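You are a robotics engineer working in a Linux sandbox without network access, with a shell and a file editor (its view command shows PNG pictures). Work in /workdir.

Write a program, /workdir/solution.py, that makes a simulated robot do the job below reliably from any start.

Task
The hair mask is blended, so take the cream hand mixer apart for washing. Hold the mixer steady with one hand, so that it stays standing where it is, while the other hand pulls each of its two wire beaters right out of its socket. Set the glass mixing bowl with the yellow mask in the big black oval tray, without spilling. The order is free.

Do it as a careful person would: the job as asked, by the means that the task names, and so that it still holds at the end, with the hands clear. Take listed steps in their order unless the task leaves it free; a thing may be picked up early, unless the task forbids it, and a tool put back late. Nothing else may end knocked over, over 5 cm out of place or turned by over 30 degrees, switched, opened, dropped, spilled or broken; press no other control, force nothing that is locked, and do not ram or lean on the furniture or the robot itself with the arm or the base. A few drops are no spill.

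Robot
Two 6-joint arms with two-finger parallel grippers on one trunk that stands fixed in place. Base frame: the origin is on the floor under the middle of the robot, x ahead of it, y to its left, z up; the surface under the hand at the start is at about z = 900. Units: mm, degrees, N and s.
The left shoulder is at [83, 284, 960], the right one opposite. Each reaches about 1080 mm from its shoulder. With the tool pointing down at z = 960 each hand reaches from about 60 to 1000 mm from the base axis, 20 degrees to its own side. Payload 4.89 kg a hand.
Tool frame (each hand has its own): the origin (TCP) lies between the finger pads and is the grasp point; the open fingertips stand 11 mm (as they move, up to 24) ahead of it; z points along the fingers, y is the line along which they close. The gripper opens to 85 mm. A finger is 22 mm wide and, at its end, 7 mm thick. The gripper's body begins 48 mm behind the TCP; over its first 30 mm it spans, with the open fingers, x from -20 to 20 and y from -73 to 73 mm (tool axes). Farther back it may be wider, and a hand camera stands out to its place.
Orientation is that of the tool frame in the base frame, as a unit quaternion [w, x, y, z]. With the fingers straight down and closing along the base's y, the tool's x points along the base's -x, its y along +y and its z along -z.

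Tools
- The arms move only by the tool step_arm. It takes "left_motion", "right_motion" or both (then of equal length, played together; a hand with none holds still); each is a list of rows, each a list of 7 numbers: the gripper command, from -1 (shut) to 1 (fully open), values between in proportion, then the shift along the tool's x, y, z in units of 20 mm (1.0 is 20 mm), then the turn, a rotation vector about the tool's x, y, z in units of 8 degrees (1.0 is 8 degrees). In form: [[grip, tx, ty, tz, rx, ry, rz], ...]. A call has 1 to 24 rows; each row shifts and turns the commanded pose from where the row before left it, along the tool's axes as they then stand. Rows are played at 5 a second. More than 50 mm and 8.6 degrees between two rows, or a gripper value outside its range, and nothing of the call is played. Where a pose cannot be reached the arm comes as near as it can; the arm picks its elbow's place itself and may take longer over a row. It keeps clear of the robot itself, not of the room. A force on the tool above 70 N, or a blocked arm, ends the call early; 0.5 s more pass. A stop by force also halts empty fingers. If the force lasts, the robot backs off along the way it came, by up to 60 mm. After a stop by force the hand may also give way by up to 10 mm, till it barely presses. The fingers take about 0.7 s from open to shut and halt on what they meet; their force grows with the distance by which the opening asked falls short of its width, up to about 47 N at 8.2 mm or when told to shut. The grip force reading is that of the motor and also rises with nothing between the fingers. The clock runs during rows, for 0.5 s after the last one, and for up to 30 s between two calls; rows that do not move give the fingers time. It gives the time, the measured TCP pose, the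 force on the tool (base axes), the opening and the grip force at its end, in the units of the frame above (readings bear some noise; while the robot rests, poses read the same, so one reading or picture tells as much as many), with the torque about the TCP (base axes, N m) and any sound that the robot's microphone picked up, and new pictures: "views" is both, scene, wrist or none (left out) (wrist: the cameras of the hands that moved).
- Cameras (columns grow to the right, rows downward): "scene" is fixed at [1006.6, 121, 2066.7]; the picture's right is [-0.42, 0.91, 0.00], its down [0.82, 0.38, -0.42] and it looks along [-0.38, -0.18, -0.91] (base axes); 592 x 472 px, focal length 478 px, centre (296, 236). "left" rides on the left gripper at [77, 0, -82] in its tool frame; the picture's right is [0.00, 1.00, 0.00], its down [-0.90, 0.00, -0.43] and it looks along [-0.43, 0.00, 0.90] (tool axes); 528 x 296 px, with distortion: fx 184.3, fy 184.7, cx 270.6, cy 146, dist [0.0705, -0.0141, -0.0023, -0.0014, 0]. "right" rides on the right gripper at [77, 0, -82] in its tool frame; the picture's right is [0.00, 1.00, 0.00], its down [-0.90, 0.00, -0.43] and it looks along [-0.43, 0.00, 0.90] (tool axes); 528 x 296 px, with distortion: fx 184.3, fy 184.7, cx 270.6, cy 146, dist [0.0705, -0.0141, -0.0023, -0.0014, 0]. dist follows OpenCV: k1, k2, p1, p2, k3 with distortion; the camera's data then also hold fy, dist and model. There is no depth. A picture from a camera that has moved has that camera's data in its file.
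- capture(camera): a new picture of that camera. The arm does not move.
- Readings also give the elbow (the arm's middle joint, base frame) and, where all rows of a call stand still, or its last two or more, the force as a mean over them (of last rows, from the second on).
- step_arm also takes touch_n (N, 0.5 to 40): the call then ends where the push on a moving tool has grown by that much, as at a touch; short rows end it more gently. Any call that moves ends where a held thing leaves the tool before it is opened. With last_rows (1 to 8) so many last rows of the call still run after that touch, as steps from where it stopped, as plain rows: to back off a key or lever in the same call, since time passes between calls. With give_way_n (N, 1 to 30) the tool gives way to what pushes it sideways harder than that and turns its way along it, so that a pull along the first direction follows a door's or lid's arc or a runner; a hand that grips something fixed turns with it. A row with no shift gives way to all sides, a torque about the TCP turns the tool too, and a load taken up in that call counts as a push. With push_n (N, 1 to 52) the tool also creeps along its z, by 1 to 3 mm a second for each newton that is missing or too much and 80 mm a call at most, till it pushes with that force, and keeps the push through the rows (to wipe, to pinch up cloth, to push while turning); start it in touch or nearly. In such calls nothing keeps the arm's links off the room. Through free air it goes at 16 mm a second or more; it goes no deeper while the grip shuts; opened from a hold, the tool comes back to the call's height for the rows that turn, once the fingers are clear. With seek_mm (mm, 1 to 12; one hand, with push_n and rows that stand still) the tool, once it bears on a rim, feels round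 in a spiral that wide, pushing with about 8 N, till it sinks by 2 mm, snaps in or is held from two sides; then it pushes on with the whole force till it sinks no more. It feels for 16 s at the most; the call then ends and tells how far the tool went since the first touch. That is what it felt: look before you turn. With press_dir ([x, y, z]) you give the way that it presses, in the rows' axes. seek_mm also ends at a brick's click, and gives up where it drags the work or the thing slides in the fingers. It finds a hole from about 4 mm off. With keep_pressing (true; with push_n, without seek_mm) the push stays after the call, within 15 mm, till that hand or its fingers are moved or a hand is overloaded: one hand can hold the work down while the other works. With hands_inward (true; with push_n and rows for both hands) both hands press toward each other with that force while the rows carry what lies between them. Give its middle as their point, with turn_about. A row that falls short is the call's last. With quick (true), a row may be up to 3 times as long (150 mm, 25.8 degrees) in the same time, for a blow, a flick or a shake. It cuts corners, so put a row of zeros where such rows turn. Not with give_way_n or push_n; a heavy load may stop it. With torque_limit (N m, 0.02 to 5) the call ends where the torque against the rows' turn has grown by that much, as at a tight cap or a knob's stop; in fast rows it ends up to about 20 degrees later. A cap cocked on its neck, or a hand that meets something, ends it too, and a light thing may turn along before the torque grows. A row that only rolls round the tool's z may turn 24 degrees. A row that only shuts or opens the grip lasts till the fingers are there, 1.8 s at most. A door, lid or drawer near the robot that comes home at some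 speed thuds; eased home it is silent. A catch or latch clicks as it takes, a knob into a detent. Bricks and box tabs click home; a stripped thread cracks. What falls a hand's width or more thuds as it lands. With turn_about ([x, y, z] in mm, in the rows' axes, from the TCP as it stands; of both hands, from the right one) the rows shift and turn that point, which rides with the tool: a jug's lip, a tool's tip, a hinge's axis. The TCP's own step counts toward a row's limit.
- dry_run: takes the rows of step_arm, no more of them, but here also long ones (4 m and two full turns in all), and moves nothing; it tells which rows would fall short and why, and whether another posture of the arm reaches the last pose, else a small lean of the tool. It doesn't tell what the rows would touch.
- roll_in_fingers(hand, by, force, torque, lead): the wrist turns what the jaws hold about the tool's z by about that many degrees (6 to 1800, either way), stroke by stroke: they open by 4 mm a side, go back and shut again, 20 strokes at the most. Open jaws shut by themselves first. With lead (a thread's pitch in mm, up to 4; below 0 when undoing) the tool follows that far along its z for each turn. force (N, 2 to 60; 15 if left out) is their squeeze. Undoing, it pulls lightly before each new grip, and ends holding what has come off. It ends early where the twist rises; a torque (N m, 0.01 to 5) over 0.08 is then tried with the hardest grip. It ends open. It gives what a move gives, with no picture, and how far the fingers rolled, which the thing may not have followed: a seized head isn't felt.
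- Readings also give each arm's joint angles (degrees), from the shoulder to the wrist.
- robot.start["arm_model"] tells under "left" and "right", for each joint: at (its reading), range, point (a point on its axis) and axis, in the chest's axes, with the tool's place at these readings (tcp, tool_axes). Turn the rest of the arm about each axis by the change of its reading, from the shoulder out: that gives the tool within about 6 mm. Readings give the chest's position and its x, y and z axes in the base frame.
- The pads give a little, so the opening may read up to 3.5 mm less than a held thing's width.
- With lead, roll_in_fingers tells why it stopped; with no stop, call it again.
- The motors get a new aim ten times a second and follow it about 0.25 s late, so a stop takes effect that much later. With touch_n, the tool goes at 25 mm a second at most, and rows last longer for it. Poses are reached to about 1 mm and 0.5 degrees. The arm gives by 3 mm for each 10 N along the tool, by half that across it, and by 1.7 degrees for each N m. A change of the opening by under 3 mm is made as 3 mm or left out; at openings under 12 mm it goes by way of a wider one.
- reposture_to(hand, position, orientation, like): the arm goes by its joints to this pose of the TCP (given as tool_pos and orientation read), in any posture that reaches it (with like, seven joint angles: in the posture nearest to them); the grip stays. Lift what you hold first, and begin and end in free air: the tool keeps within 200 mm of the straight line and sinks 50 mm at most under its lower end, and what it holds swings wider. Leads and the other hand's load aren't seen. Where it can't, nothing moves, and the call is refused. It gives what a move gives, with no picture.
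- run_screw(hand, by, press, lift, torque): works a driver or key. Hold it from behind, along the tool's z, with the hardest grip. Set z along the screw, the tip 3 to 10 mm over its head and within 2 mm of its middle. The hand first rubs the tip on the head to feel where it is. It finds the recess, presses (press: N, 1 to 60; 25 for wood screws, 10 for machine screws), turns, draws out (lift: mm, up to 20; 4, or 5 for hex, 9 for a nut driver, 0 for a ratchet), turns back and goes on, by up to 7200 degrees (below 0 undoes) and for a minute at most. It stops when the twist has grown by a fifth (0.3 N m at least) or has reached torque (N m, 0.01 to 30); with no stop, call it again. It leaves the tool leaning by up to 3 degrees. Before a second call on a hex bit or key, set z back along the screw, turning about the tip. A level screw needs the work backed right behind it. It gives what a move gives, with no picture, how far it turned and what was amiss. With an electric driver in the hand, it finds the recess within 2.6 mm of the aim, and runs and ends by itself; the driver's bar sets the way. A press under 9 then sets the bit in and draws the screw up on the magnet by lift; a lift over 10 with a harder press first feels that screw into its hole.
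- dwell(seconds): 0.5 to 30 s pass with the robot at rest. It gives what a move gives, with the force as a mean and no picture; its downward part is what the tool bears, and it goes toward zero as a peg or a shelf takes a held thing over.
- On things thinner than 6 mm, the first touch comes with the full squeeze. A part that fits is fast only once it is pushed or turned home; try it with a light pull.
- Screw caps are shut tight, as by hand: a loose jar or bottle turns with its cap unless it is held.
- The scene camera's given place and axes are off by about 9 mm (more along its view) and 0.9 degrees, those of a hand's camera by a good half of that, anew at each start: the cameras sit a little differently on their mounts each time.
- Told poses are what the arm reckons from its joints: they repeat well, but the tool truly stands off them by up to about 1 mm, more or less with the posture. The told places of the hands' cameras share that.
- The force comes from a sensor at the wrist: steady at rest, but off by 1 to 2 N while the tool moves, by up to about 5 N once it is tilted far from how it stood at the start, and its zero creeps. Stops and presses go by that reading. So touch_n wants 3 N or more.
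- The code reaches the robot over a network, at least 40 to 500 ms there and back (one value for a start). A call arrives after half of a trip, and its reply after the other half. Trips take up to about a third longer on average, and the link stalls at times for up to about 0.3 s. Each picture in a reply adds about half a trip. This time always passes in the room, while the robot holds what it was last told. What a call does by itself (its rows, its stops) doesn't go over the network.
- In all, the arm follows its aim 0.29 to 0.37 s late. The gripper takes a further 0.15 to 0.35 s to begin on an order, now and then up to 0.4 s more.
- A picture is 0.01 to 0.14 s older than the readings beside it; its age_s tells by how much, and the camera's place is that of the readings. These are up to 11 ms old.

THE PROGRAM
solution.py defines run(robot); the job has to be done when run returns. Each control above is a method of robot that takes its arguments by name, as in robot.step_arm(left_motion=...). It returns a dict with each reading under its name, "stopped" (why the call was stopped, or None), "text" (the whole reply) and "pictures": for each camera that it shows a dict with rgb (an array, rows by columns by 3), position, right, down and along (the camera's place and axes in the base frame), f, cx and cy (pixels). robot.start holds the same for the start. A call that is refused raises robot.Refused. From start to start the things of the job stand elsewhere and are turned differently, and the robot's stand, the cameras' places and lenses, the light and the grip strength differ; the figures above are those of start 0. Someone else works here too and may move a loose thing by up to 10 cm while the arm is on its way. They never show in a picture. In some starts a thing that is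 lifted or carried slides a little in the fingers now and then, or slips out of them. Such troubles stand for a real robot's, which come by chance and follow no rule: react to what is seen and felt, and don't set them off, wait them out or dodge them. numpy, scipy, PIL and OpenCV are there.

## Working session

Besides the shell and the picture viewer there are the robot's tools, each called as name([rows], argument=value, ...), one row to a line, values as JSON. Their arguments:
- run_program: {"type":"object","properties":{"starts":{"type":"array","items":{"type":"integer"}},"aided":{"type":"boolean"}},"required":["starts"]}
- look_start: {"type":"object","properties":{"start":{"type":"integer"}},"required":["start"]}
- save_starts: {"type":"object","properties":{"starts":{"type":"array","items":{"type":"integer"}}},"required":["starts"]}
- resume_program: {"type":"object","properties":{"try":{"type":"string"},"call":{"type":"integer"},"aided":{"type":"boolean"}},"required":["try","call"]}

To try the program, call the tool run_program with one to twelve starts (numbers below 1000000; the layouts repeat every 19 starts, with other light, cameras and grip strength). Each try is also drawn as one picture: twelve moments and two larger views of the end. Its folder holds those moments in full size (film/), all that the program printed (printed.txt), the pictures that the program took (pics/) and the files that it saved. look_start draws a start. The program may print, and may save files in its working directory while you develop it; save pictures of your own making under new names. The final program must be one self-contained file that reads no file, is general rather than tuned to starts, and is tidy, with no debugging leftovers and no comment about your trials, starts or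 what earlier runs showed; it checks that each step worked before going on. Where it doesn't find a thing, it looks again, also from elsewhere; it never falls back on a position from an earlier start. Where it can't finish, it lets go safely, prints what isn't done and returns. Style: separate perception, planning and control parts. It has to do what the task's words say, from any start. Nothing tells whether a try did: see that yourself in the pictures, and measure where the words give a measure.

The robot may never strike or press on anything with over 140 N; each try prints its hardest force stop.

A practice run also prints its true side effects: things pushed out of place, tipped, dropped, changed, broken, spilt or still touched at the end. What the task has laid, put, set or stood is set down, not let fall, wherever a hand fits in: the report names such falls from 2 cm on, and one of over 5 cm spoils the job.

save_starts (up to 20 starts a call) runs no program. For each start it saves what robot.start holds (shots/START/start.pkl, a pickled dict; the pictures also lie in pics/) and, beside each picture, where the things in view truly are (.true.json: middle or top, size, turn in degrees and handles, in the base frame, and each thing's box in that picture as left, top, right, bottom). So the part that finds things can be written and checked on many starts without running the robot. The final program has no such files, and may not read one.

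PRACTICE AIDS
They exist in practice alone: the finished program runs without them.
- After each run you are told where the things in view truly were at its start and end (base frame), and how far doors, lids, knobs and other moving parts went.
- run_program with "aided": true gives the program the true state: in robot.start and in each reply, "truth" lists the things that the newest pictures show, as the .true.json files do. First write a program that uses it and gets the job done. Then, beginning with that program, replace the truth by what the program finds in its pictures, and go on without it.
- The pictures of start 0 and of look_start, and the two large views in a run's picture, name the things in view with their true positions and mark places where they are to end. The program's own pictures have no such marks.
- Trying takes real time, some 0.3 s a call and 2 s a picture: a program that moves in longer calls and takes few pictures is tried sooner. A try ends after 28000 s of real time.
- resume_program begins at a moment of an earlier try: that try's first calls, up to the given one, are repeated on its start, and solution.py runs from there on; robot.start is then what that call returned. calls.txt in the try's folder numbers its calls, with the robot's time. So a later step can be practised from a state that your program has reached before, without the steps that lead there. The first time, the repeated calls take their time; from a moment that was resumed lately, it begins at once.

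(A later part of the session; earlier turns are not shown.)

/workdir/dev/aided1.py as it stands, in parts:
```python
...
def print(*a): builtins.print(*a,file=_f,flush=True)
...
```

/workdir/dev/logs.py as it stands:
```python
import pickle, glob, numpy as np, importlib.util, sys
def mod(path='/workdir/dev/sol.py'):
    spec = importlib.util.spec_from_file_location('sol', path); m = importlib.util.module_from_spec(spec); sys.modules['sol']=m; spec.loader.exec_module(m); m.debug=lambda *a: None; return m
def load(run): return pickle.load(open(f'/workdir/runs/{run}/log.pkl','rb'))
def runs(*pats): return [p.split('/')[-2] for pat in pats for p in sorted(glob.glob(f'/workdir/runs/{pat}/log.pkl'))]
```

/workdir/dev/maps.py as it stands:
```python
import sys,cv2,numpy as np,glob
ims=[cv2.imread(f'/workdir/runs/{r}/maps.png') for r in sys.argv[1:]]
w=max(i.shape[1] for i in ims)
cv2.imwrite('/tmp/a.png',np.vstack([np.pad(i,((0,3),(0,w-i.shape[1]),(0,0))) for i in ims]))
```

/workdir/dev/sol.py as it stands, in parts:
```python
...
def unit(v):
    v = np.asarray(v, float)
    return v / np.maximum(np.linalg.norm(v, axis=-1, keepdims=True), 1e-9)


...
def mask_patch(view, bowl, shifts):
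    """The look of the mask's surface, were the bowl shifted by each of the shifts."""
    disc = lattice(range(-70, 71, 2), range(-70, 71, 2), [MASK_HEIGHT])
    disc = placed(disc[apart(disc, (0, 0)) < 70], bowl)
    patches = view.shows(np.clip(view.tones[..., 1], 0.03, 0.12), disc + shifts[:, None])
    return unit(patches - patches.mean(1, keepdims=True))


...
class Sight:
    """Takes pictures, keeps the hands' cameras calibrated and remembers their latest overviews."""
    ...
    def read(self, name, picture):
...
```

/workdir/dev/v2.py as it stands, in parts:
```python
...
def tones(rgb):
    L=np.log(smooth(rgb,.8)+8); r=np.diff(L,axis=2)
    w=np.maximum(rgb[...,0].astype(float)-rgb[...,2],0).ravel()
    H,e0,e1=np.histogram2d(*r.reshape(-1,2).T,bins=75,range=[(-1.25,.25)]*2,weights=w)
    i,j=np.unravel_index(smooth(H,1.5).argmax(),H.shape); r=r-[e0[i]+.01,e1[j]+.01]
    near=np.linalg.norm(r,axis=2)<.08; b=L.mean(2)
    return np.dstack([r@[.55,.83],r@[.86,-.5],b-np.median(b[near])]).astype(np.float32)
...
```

```bash
cd /workdir/dev; python summ.py '010*' | cut -c1-420; for s in 21 23 24 25 26 27 28 29 31 32 33 34; do grep -E "^choose_resting" ../runs/010_start$s/dbg.txt | tr '\n' ' ' | sed 's/choose_resting_place//g'; grep -E "^choose_carry" ../runs/010_start$s/dbg.txt | cut -c14-60 | tr '\n' ' '; grep -o "hand [-0-9.]* edge.*" ../runs/010_start$s/dbg.txt| tr '\n' ' '; echo; done; python maps.py 010_start25 010_start27 010_start32 010_start33
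```

```text
010_start21 calls 90 carries 1 slides 1.0 1.5 1.5 2.0 1.0 1.0 1.0 | cal 0.56 | seated ['[21.5, -21.5] [0.56, 0.57]', '[] [0.11, 0.18]'] | gap [39] | None [] | stops [] | short 0 | moved {'glass mixing bowl': (64, array([0., 2., 3.]))} | 
010_start23 calls 92 carries 1 slides 0 0 0 0.5 0.0 0 0 | cal 0.56 | seated ['[21.5, -21.5] [0.57, 0.56]', '[] [0.15, 0.2]'] | gap [42] | None [] | stops [] | short 0 | moved {'glass mixing bowl': (66, array([-1.,  2.,  3.]))} | 
010_start24 calls 90 carries 1 slides 0.0 0.0 1.5 0.0 1.0 2.5 inf | cal 0.48 | seated ['[21.5, -21.5] [0.55, 0.51]', '[] [0.22, 0.26]'] | gap [37] | None [] | stops [] | short 0 | moved {'glass mixing bowl': (64, array([ 1., -2.,  3.]))} | 
010_start25 calls 94 carries 1 slides 0.0 0.5 2.0 0.5 2.0 0.5 1.5 | cal 0.59 | seated ['[21.5, -21.5] [0.6, 0.58]', '[] [0.12, 0.21]'] | gap [37] | None [] | stops [] | short 2 | moved {'glass mixing bowl': (68, array([ 2., -2.,  3.]))} | 
010_start26 calls 92 carries 1 slides 0.0 1.5 2.0 1.5 1.5 0.5 1.5 | cal 0.6 | seated ['[21.5, -21.5] [0.67, 0.64]', '[] [0.15, 0.19]'] | gap [37] | None [] | stops [] | short 2 | moved {'lid': (42, array([ 40., -45.,   0.])), 'glass mixing bowl': (66, array([ 2., -3.,  3.]))} | 
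010_start27 calls 93 carries 1 slides 1.0 0.5 2.0 7.0 7.0 7.0 6.0 | cal 0.53 | seated ['[21.5, -21.5] [0.61, 0.53]', '[] [0.15, 0.17]'] | gap [37] | None [] | stops [] | short 3 | moved {'glass mixing bowl': (67, array([0., 4., 3.]))} | 
010_start28 calls 90 carries 1 slides 1.5 1.0 4.0 3.0 2.5 2.0 2.0 | cal 0.59 | seated ['[21.5, -21.5] [0.54, 0.57]', '[] [0.13, 0.18]'] | gap [44] | None [] | stops [] | short 0 | moved {'lid': (38, array([ 40., -45.,   0.])), 'glass mixing bowl': (64, array([2., 1., 4.]))} | 
010_start29 calls 90 carries 1 slides 0.5 1.5 1.5 1.5 2.0 1.0 1.5 | cal 0.54 | seated ['[21.5, -21.5] [0.59, 0.51]', '[] [0.19, 0.21]'] | gap [37] | None [] | stops [] | short 0 | moved {'lid': (27, array([ 40., -45.,   0.])), 'glass mixing bowl': (64, array([1., 2., 3.]))} | 
010_start31 calls 90 carries 1 slides 0.5 3.0 2.0 3.0 3.0 2.5 1.0 | cal 0.59 | seated ['[21.5, -21.5] [0.67, 0.6]', '[] [0.13, 0.24]'] | gap [44] | None [] | stops [] | short 0 | moved {'glass mixing bowl': (64, array([1., 1., 3.]))} | 
010_start32 calls 111 carries 2 slides 0.0 16.0 0.0 0 0.5 0.5 0 0 | cal 0.56 | seated ['[21.5, -21.5] [0.59, 0.52]', '[] [0.09, 0.24]'] | gap [42, 42] | None [] | stops [] | short 0 | moved {'lid': (27, array([ 40., -45.,   0.])), 'glass mixing bowl': (65, array([ 2., -2.,  2.]))} | 
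010_start33 calls 90 carries 1 slides 0 1.0 1.0 1.0 1.0 0 0 | cal 0.55 | seated ['[21.5, -21.5] [0.63, 0.57]', '[] [0.07, 0.21]'] | gap [37] | None [] | stops [] | short 0 | moved {'measuring jug': (39, array([5., 5., 0.])), 'lid': (42, array([ 40., -45.,   0.])), 'glass mixing bowl': (64, array([1., 2., 3.]))} | 
010_start34 calls 90 carries 1 slides 1.0 0.5 2.0 1.0 2.0 2.0 1.0 | cal 0.6 | seated ['[21.5, -21.5] [0.55, 0.57]', '[] [0.16, 0.23]'] | gap [42] | None [] | stops [] | short 0 | moved {} | 
 [330.  470.  900.   90.3]  [710.  470.  900.   90.3] ('right', RimGrip(azimuth=200, turn=1), [([572, hand 37.43085169236923 edge 140.0 
 [340.  480.  900.   89.9]  [710.  470.  900.   89.9] ('right', RimGrip(azimuth=220, turn=1), [([546, hand 35.55809698381199 edge 150.0 
 [380.  410.  900.   89.8]  [760.  440.  900.   89.8] ('right', RimGrip(azimuth=180, turn=1), [([654, hand 41.16340983311815 edge 150.0 
 [400.  530.  900.   90.3]  [320.  450.  900.   90.3] ('right', RimGrip(azimuth=200, turn=1), [([623, hand 27.774047969907542 edge 140.0 
 [350. 490. 900.  90.]  [710. 510. 900.  90.] ('right', RimGrip(azimuth=200, turn=1), [([622, hand 27.774047969907542 edge 160.0 
 [720.  490.  900.   90.1]  [380.  510.  900.   90.1] ('right', RimGrip(azimuth=200, turn=1), [([627, hand 15.015102421233387 edge 160.0 
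 [330.  460.  900.   89.8]  [710.  460.  900.   89.8] ('right', RimGrip(azimuth=200, turn=1), [([553, hand 46.93832231560859 edge 150.0 
 [720.  490.  900.   90.1]  [320.  450.  900.   90.1] ('right', RimGrip(azimuth=200, turn=1), [([593, hand 43.567215356046646 edge 140.0 
 [340.  430.  900.   90.1]  [710.  430.  900.   90.1] ('right', RimGrip(azimuth=200, turn=1), [([554, hand 64.48749484516517 edge 140.0 
 [760.  470.  900.   90.3]  [380.  460.  900.   90.3] ('right', RimGrip(azimuth=200, turn=1), [([627, ('right', RimGrip(azimuth=240, turn=1), [([488, hand 57.551954282465005 edge 150.0 hand 59.850234517199695 edge 140.0 
 [390.  470.  900.   90.2]  [760.  520.  900.   90.2] ('right', RimGrip(azimuth=200, turn=1), [([670, hand 40.96661794346886 edge 160.0 
 [360.  490.  900.   90.1]  [710.  470.  900.   90.1] ('right', RimGrip(azimuth=200, turn=1), [([560, hand 61.05840010495898 edge 150.0 
```

View /tmp/a.png

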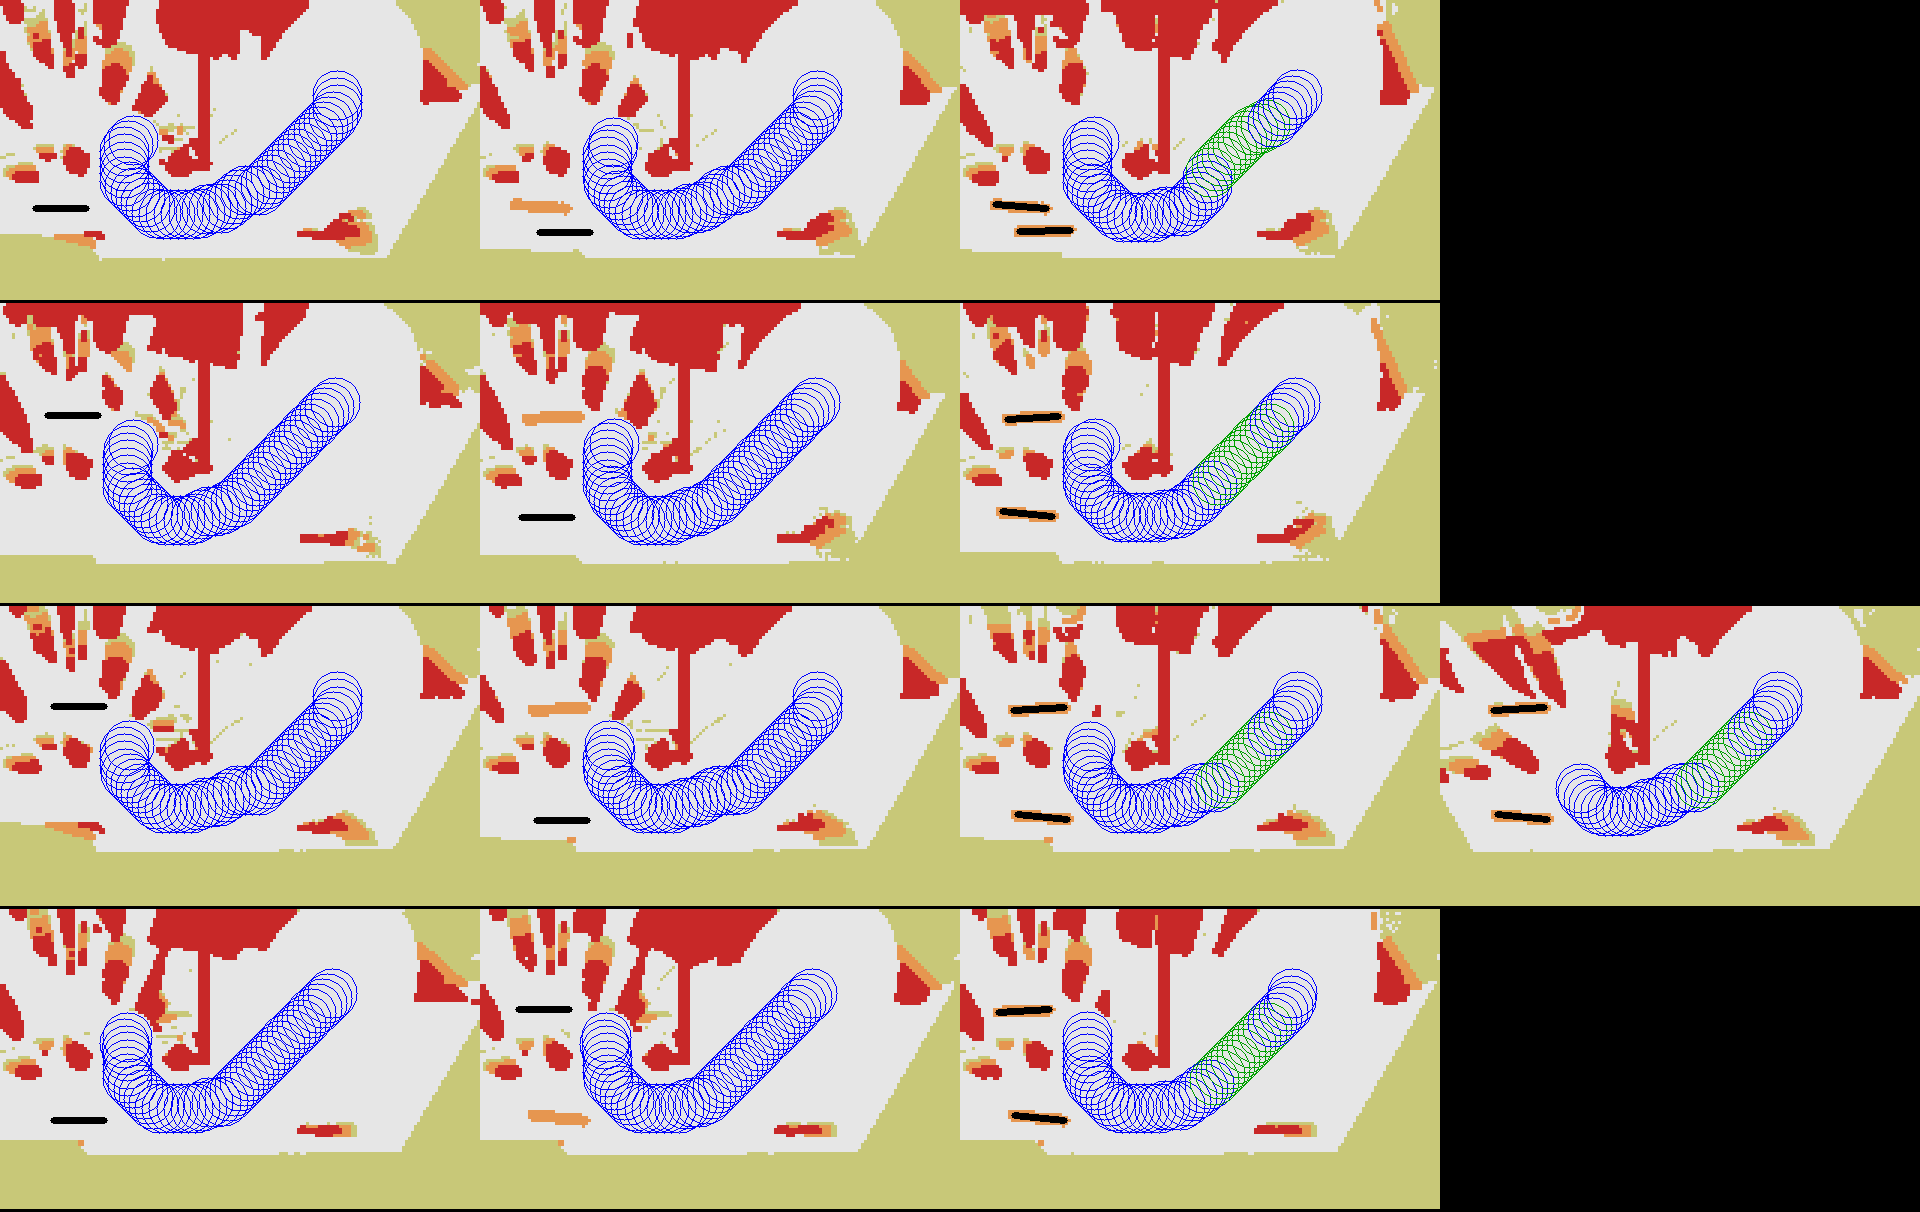

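```bash
cd /workdir/dev; sed -n '/choose_resting_place \[760/,/measure_beater/p' ../runs/010_start33/dbg.txt | cut -c1-150; tail -32 ../runs/010_start24/dbg.txt | cut -c1-170; for s in 24 27 29 33 21; do grep -B1 "cal " ../runs/010_start$s/dbg.txt | grep -o "capture [lr]\|cal.*" | tr '\n' ' ' | sed 's/capture //g; s/cal //g'; echo; done
python - <<'EOF'
from logs import *
import cv2
L=load('010_start33'); ims=[]
for i,(n,k,R) in enumerate(L):
    if n=='capture' and k['camera']=='left' and R['pictures']['left']['position'][2]>1270: ims.append(cv2.resize(R['pictures']['left']['rgb'],None,fx=2,fy=2,interpolation=cv2.INTER_CUBIC))
cv2.imwrite('/tmp/a.png',np.vstack([ims[0],ims[2]])[...,::-1])
print([t for n,k,R in L for t in R.get('truth',[]) if 'jug' in t['name']][0])
EOF
```

```text
choose_resting_place [760.  520.  900.   90.2]
   #31 left 14 t 51.9 [616.7, 285.8, 1134.9] F [-0.4, 0.2, 0.3] w 84.9 
   #32 capture left
      cal 0.74
measure_mixer [594.3 228.2 899.1  89.8] [0.48, 0.64]
   #33 left 1 t 54.0 [616.7, 285.7, 1135.0] F [-0.3, 0.0, 0.0] w 28.5 
   #34 left 3 t 55.3 [616.3, 283.4, 1109.5] F [-0.3, -0.1, 0.4] w 28.5 
   #35 left 6 t 58.4 [616.0, 284.2, 1059.6] F [-0.2, -0.5, 0.3] w 28.5 
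   #36 left 1 t 60.0 [615.9, 284.3, 1059.6] F [-0.8, 0.2, -0.1] w 5.1 
   #37 left 16 t 63.9 [615.5, 340.2, 1059.4] F [-0.5, 0.1, 0.3] w 5.1 
   #38 left 9 t 66.4 [760.4, 575.2, 1059.6] F [-0.5, 0.1, 0.1] w 5.1 
   #39 left 7 t 68.5 [759.6, 574.8, 940.2] F [-0.4, -0.2, 0.7] w 5.1 
   #40 left 9 t 70.2 [759.5, 575.0, 930.8] F [-0.6, -0.1, 0.2] w 5.1 stopped in row 6 (left hand): the force on the tool changed by as much as was ask
   #41 left 1 t 71.5 [759.5, 574.9, 930.9] F [-0.6, 0.1, 0.0] w 32.1 
   #42 left 7 t 73.7 [759.7, 545.9, 1135.0] F [-0.7, 0.2, 0.3] w 32.1 
   #43 left 14 t 77.2 [473.5, 531.7, 1226.9] F [0.0, -0.1, 0.2] w 85.2 
   #44 capture left
      cal 0.75
spot_bowl [666.8 372.2 900.    0. ] 
measure_beater [758.3 519.7 900.   93.3] [0.56, 0.65]
measure_slide 0.0 
   #70 right 9 t 120.8 [340.7, 144.2, 979.9] F [-0.5, 0.1, -3.8] w 3.0 
   #71 capture right
measure_slide 1.5 
   #72 right 9 t 123.5 [379.1, -16.1, 981.0] F [-1.4, -1.0, -3.6] w 3.0 
   #73 capture right
measure_slide 0.0 
   #74 right 8 t 126.0 [500.4, -80.8, 979.4] F [-1.7, -1.0, -2.5] w 3.0 
   #75 capture right
measure_slide 1.0 
   #76 capture scene
find_tray [ 809.2 -391.9  900.   151.9] [0.64]
   #77 right 18 t 130.9 [663.3, -320.0, 985.5] F [-1.1, -0.6, -3.2] w 3.0 
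   #78 capture right
measure_slide 2.5 
   #79 right 6 t 133.0 [731.8, -393.2, 986.4] F [-0.8, -0.8, -3.6] w 3.0 
   #80 capture right
measure_slide inf 
   #81 right 24 t 135.4 [731.8, -392.8, 969.8] F [-1.0, -0.8, -2.3] w 3.0 stopped in row 8 (right hand): the force on the tool changed by as much as was asked; the 
   #82 right 1 t 136.9 [731.7, -392.8, 969.9] F [-1.1, -0.7, 1.1] w 30.0 
   #83 right 6 t 138.9 [661.1, -393.7, 1135.1] F [-1.4, -0.8, 1.2] w 30.0 
   #84 right 14 t 142.4 [380.2, -580.2, 1250.2] F [-0.1, 0.1, 0.3] w 85.1 
   #85 capture scene
find_tray [ 809.8 -392.2  900.   152. ] [0.65]
   #86 right 12 t 146.1 [734.6, -383.8, 1206.7] F [0.0, 0.0, 0.3] w 85.1 
   #87 capture right
      cal 0.67
spot_bowl [ 817.  -395.5  900.     0. ] 
measure_bowl [ 823.6 -389.7  901.9    0. ] [0.64]
   #88 right 12 t 149.5 [380.1, -580.0, 1251.8] F [0.8, 0.4, 0.2] w 85.1 
   #89 capture scene
spot_mixer [596.4 161.6 900.   88.9] 
0.67 0.47 r 0.48 l 0.72 r 0.69 l 0.73 l 0.73 l 0.74 l 0.74 r 0.72 r 0.71 r 0.71 r 0.67 
0.64 0.48 r 0.53 l 0.77 r 0.68 l 0.78 l 0.78 l 0.78 l 0.78 r 0.69 r 0.67 r 0.67 r 0.64 
0.67 0.51 r 0.54 l 0.76 r 0.71 l 0.78 l 0.76 l 0.75 l 0.75 r 0.72 r 0.71 r 0.71 r 0.67 
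0.71 0.53 r 0.55 l 0.74 r 0.74 l 0.76 l 0.74 l 0.74 l 0.75 r 0.74 r 0.72 r 0.72 r 0.68 
0.71 0.53 r 0.56 l 0.77 r 0.74 l 0.77 l 0.77 l 0.77 l 0.77 r 0.74 r 0.74 r 0.74 r 0.73 
{'name': 'measuring jug', 'centre': [815.0, 725.0, 972.0], 'size': [173.0, 120.0, 145.0], 'yaw': -125.0, 'tilt': 0, 'foot_top_z': [900.0, 1045.0], 'handles': [[769.0, 659.0, 980.0]]}
```

View /tmp/a.png

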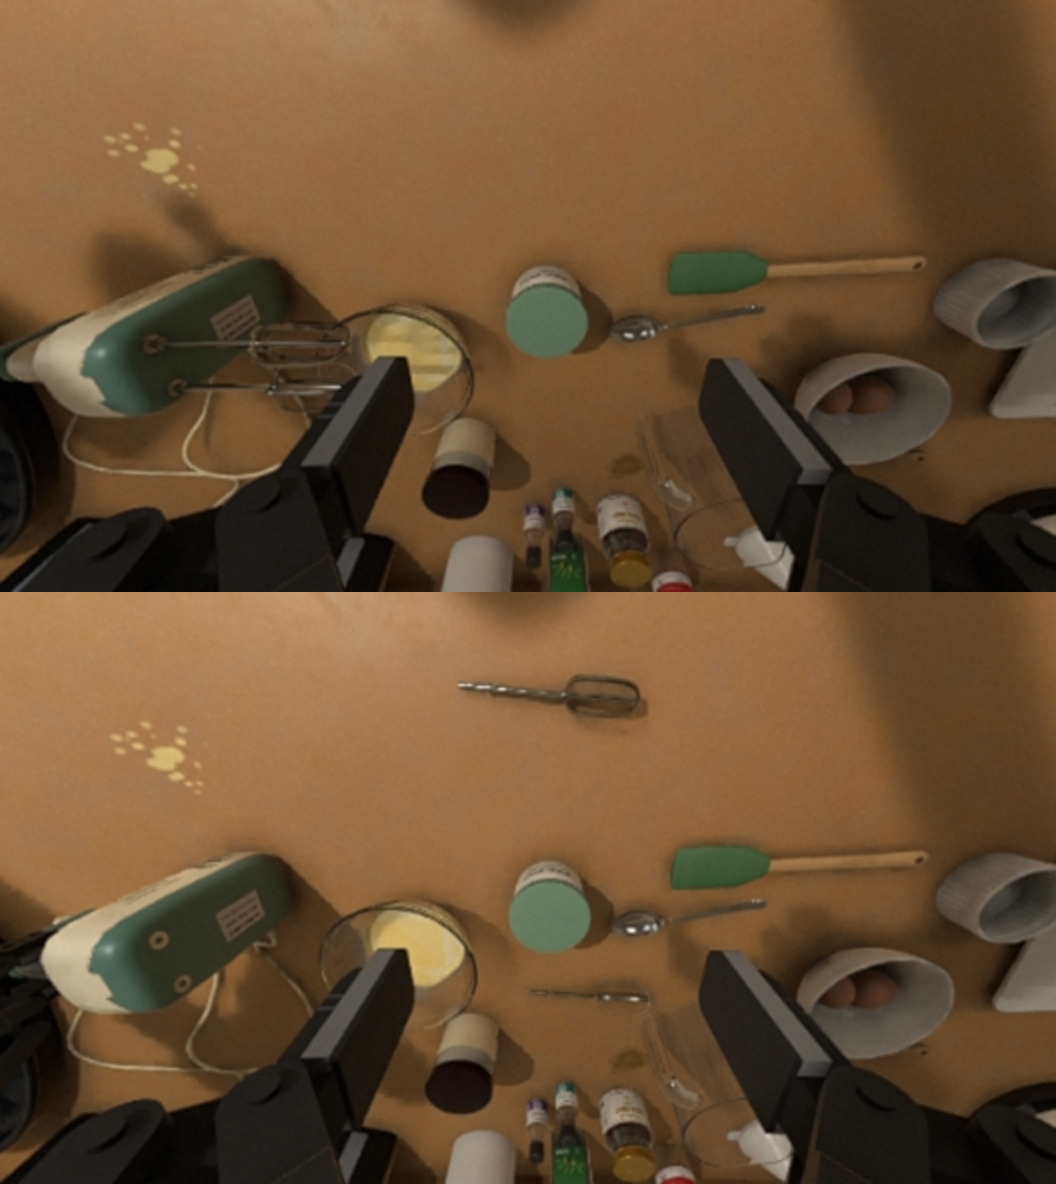

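```bash
cd /workdir/dev; cat > t5.py <<'EOF'
from logs import *
import cv2,sys,re
from scipy.spatial.transform import Rotation
np.set_printoptions(precision=2, suppress=True, linewidth=200)
S=mod()
def carries(r):
    """yield (reference view, [(view, hanging, fingers, true slide)])"""
    L=load(r); w={'left':85,'right':85}
    class R: start=L[0][2]
    sight=S.Sight(R,lambda h:w[h]); out=[]; cur=None
    for i,(n,k,rep) in enumerate(L):
        if n=='step_arm':
            last=rep
            for h in w: w[h]=rep[h+'_width']
            if w['right']>10: cur=None
        if n=='capture' and k['camera']!='scene':
            v=sight.read(k['camera'],rep['pictures'][k['camera']])
            if k['camera']=='right' and w['right']<10:
                ax=Rotation.from_quat(np.roll(last['right_orientation'],-1)).as_matrix(); p=np.array(last['right_tool_pos'])
                if cur is None:
                    cur=[]; out.append(cur); o=-S.unit(ax[:,2]*(1,1,0)); off=78.5*o+65*S.UP
                tb=[t for t in rep.get('truth',[]) if 'mixing bowl' in t['name']]
                cur.append((i,v,np.append(p-off,0),ax[:,2],(np.array(tb[0]['centre'])-p) if tb else None))
    return out
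if __name__=='__main__':
  tiles=[]
  for r in sorted(runs(*sys.argv[1:])):
    for c in carries(r):
        i,v,h,f,t0=c[0]; ref=S.mask_patch(v,h,np.zeros((1,3)))[0]; s=''
        for i,v,h,f,t in c[1:]:
            sl=np.arange(-5,30,.5); lk=S.mask_patch(v,h,(sl[:,None]-3)*f)@ref
            s+=' %4.1f/%4.1f(%.2f)'%(sl[lk.argmax()],(t-t0)@f if t is not None else np.nan,lk.max())
        print(r,s)
        if r=='010_start24':
            for j in (0,3,-2,-1):
                v=c[j][1]; tiles.append(np.hstack([v.picture['rgb'],np.dstack([np.clip((v.tones[...,1]-0.03)/0.09,0,1)*255]*3).astype(np.uint8)]))
  if tiles: cv2.imwrite('/tmp/a.png',np.vstack(tiles)[...,::-1])
EOF
python t5.py '009*' '010*'
```

```text
009_start0   0.5/-0.7(0.97)  2.5/-0.4(0.97)  2.0/-0.4(0.94)  3.5/-0.6(0.96)  2.0/-1.0(0.96)  0.0/-0.8(0.90)  1.5/ 0.1(0.89)
009_start1   1.0/-0.2(0.96) 11.5/17.0(0.91)
009_start1  -1.0/-0.9(0.97)  0.5/-0.6(0.97)  3.5/ 3.7(0.96)  3.5/ 3.8(0.96)  3.0/ 4.2(0.93)  2.5/ 3.6(0.92)
009_start11  -1.0/-0.5(0.96) -0.5/-1.0(0.96)  1.0/-0.4(0.97)  0.0/-0.7(0.95) -1.5/-0.9(0.88) -1.5/-0.3(0.91)
009_start3   0.5/-0.4(0.95)  0.5/-0.2(0.96)  2.0/ 0.0(0.95)  2.0/ 0.1(0.96)  2.5/ 0.2(0.96)  1.0/-0.6(0.88)  4.0/ 2.0(0.87)
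010_start21   0.5/-0.9(0.98)  1.5/-0.7(0.98)  1.5/-0.4(0.97)  2.0/-0.2(0.96)  1.0/-0.9(0.96)  1.5/-0.5(0.93)  1.0/-0.5(0.90)
010_start23  -1.5/-2.3(0.94) -0.5/-1.2(0.96) -0.5/-0.7(0.95)  0.5/-1.1(0.96)  0.0/-1.1(0.95) -2.0/-0.6(0.88) -1.0/-1.1(0.88)
010_start24   0.0/-1.3(0.93)  0.0/-1.6(0.92)  1.5/-1.1(0.92)  0.0/-1.7(0.92)  1.0/-1.9(0.93)  2.5/ 0.9(0.85) 18.0/ 0.6(0.04)
010_start25   0.0/-0.5(0.98)  0.5/-0.6(0.96)  2.0/-0.2(0.96)  0.5/-1.7(0.96)  2.0/-0.7(0.96)  0.5/-0.9(0.90)  1.0/-0.6(0.90)
010_start26   0.0/-1.3(0.94)  1.5/-1.2(0.94)  2.0/-0.4(0.96)  1.5/-0.5(0.93)  1.5/-0.7(0.93)  0.5/-0.5(0.86)  1.5/-1.1(0.89)
010_start27   1.0/-1.3(0.93)  0.5/-1.1(0.92)  2.0/-0.6(0.93)  7.0/ 6.2(0.91)  7.0/ 6.1(0.90)  7.0/ 6.0(0.84)  6.0/ 6.5(0.84)
010_start28   1.5/ 0.4(0.93)  1.5/ 1.1(0.90)  4.0/ 1.0(0.90)  2.5/ 0.8(0.90)  2.5/ 1.3(0.90)  1.5/ 1.1(0.85)  2.0/ 1.5(0.86)
010_start29   1.0/-0.9(0.95)  1.5/-0.9(0.93)  1.5/-0.6(0.93)  1.5/-0.6(0.94)  2.0/-0.1(0.94)  1.0/-0.8(0.88)  1.5/-0.6(0.88)
010_start31   0.5/-1.8(0.96)  3.0/-1.1(0.94)  2.5/-0.9(0.94)  3.0/-0.7(0.95)  3.0/-0.1(0.94)  2.5/-0.7(0.87)  1.0/-0.1(0.83)
010_start32   0.5/-1.8(0.93) 16.0/18.2(0.89)
010_start32   0.0/-0.8(0.96) -0.5/-0.8(0.95)  0.5/-0.8(0.95)  0.5/-0.7(0.95) -1.5/-1.4(0.87) -0.5/-1.8(0.88)
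010_start33  -2.0/-2.2(0.95)  1.0/ 2.2(0.97)  1.0/ 1.8(0.97)  1.0/ 2.7(0.96)  1.0/ 3.4(0.95) -0.5/ 2.8(0.90) -0.5/ 2.7(0.86)
010_start34   0.5/-0.4(0.95)  0.0/-1.3(0.92)  2.0/ 0.4(0.94)  1.0/-0.8(0.93)  2.0/-0.1(0.94)  2.0/-0.0(0.88)  1.0/-0.2(0.81)
```

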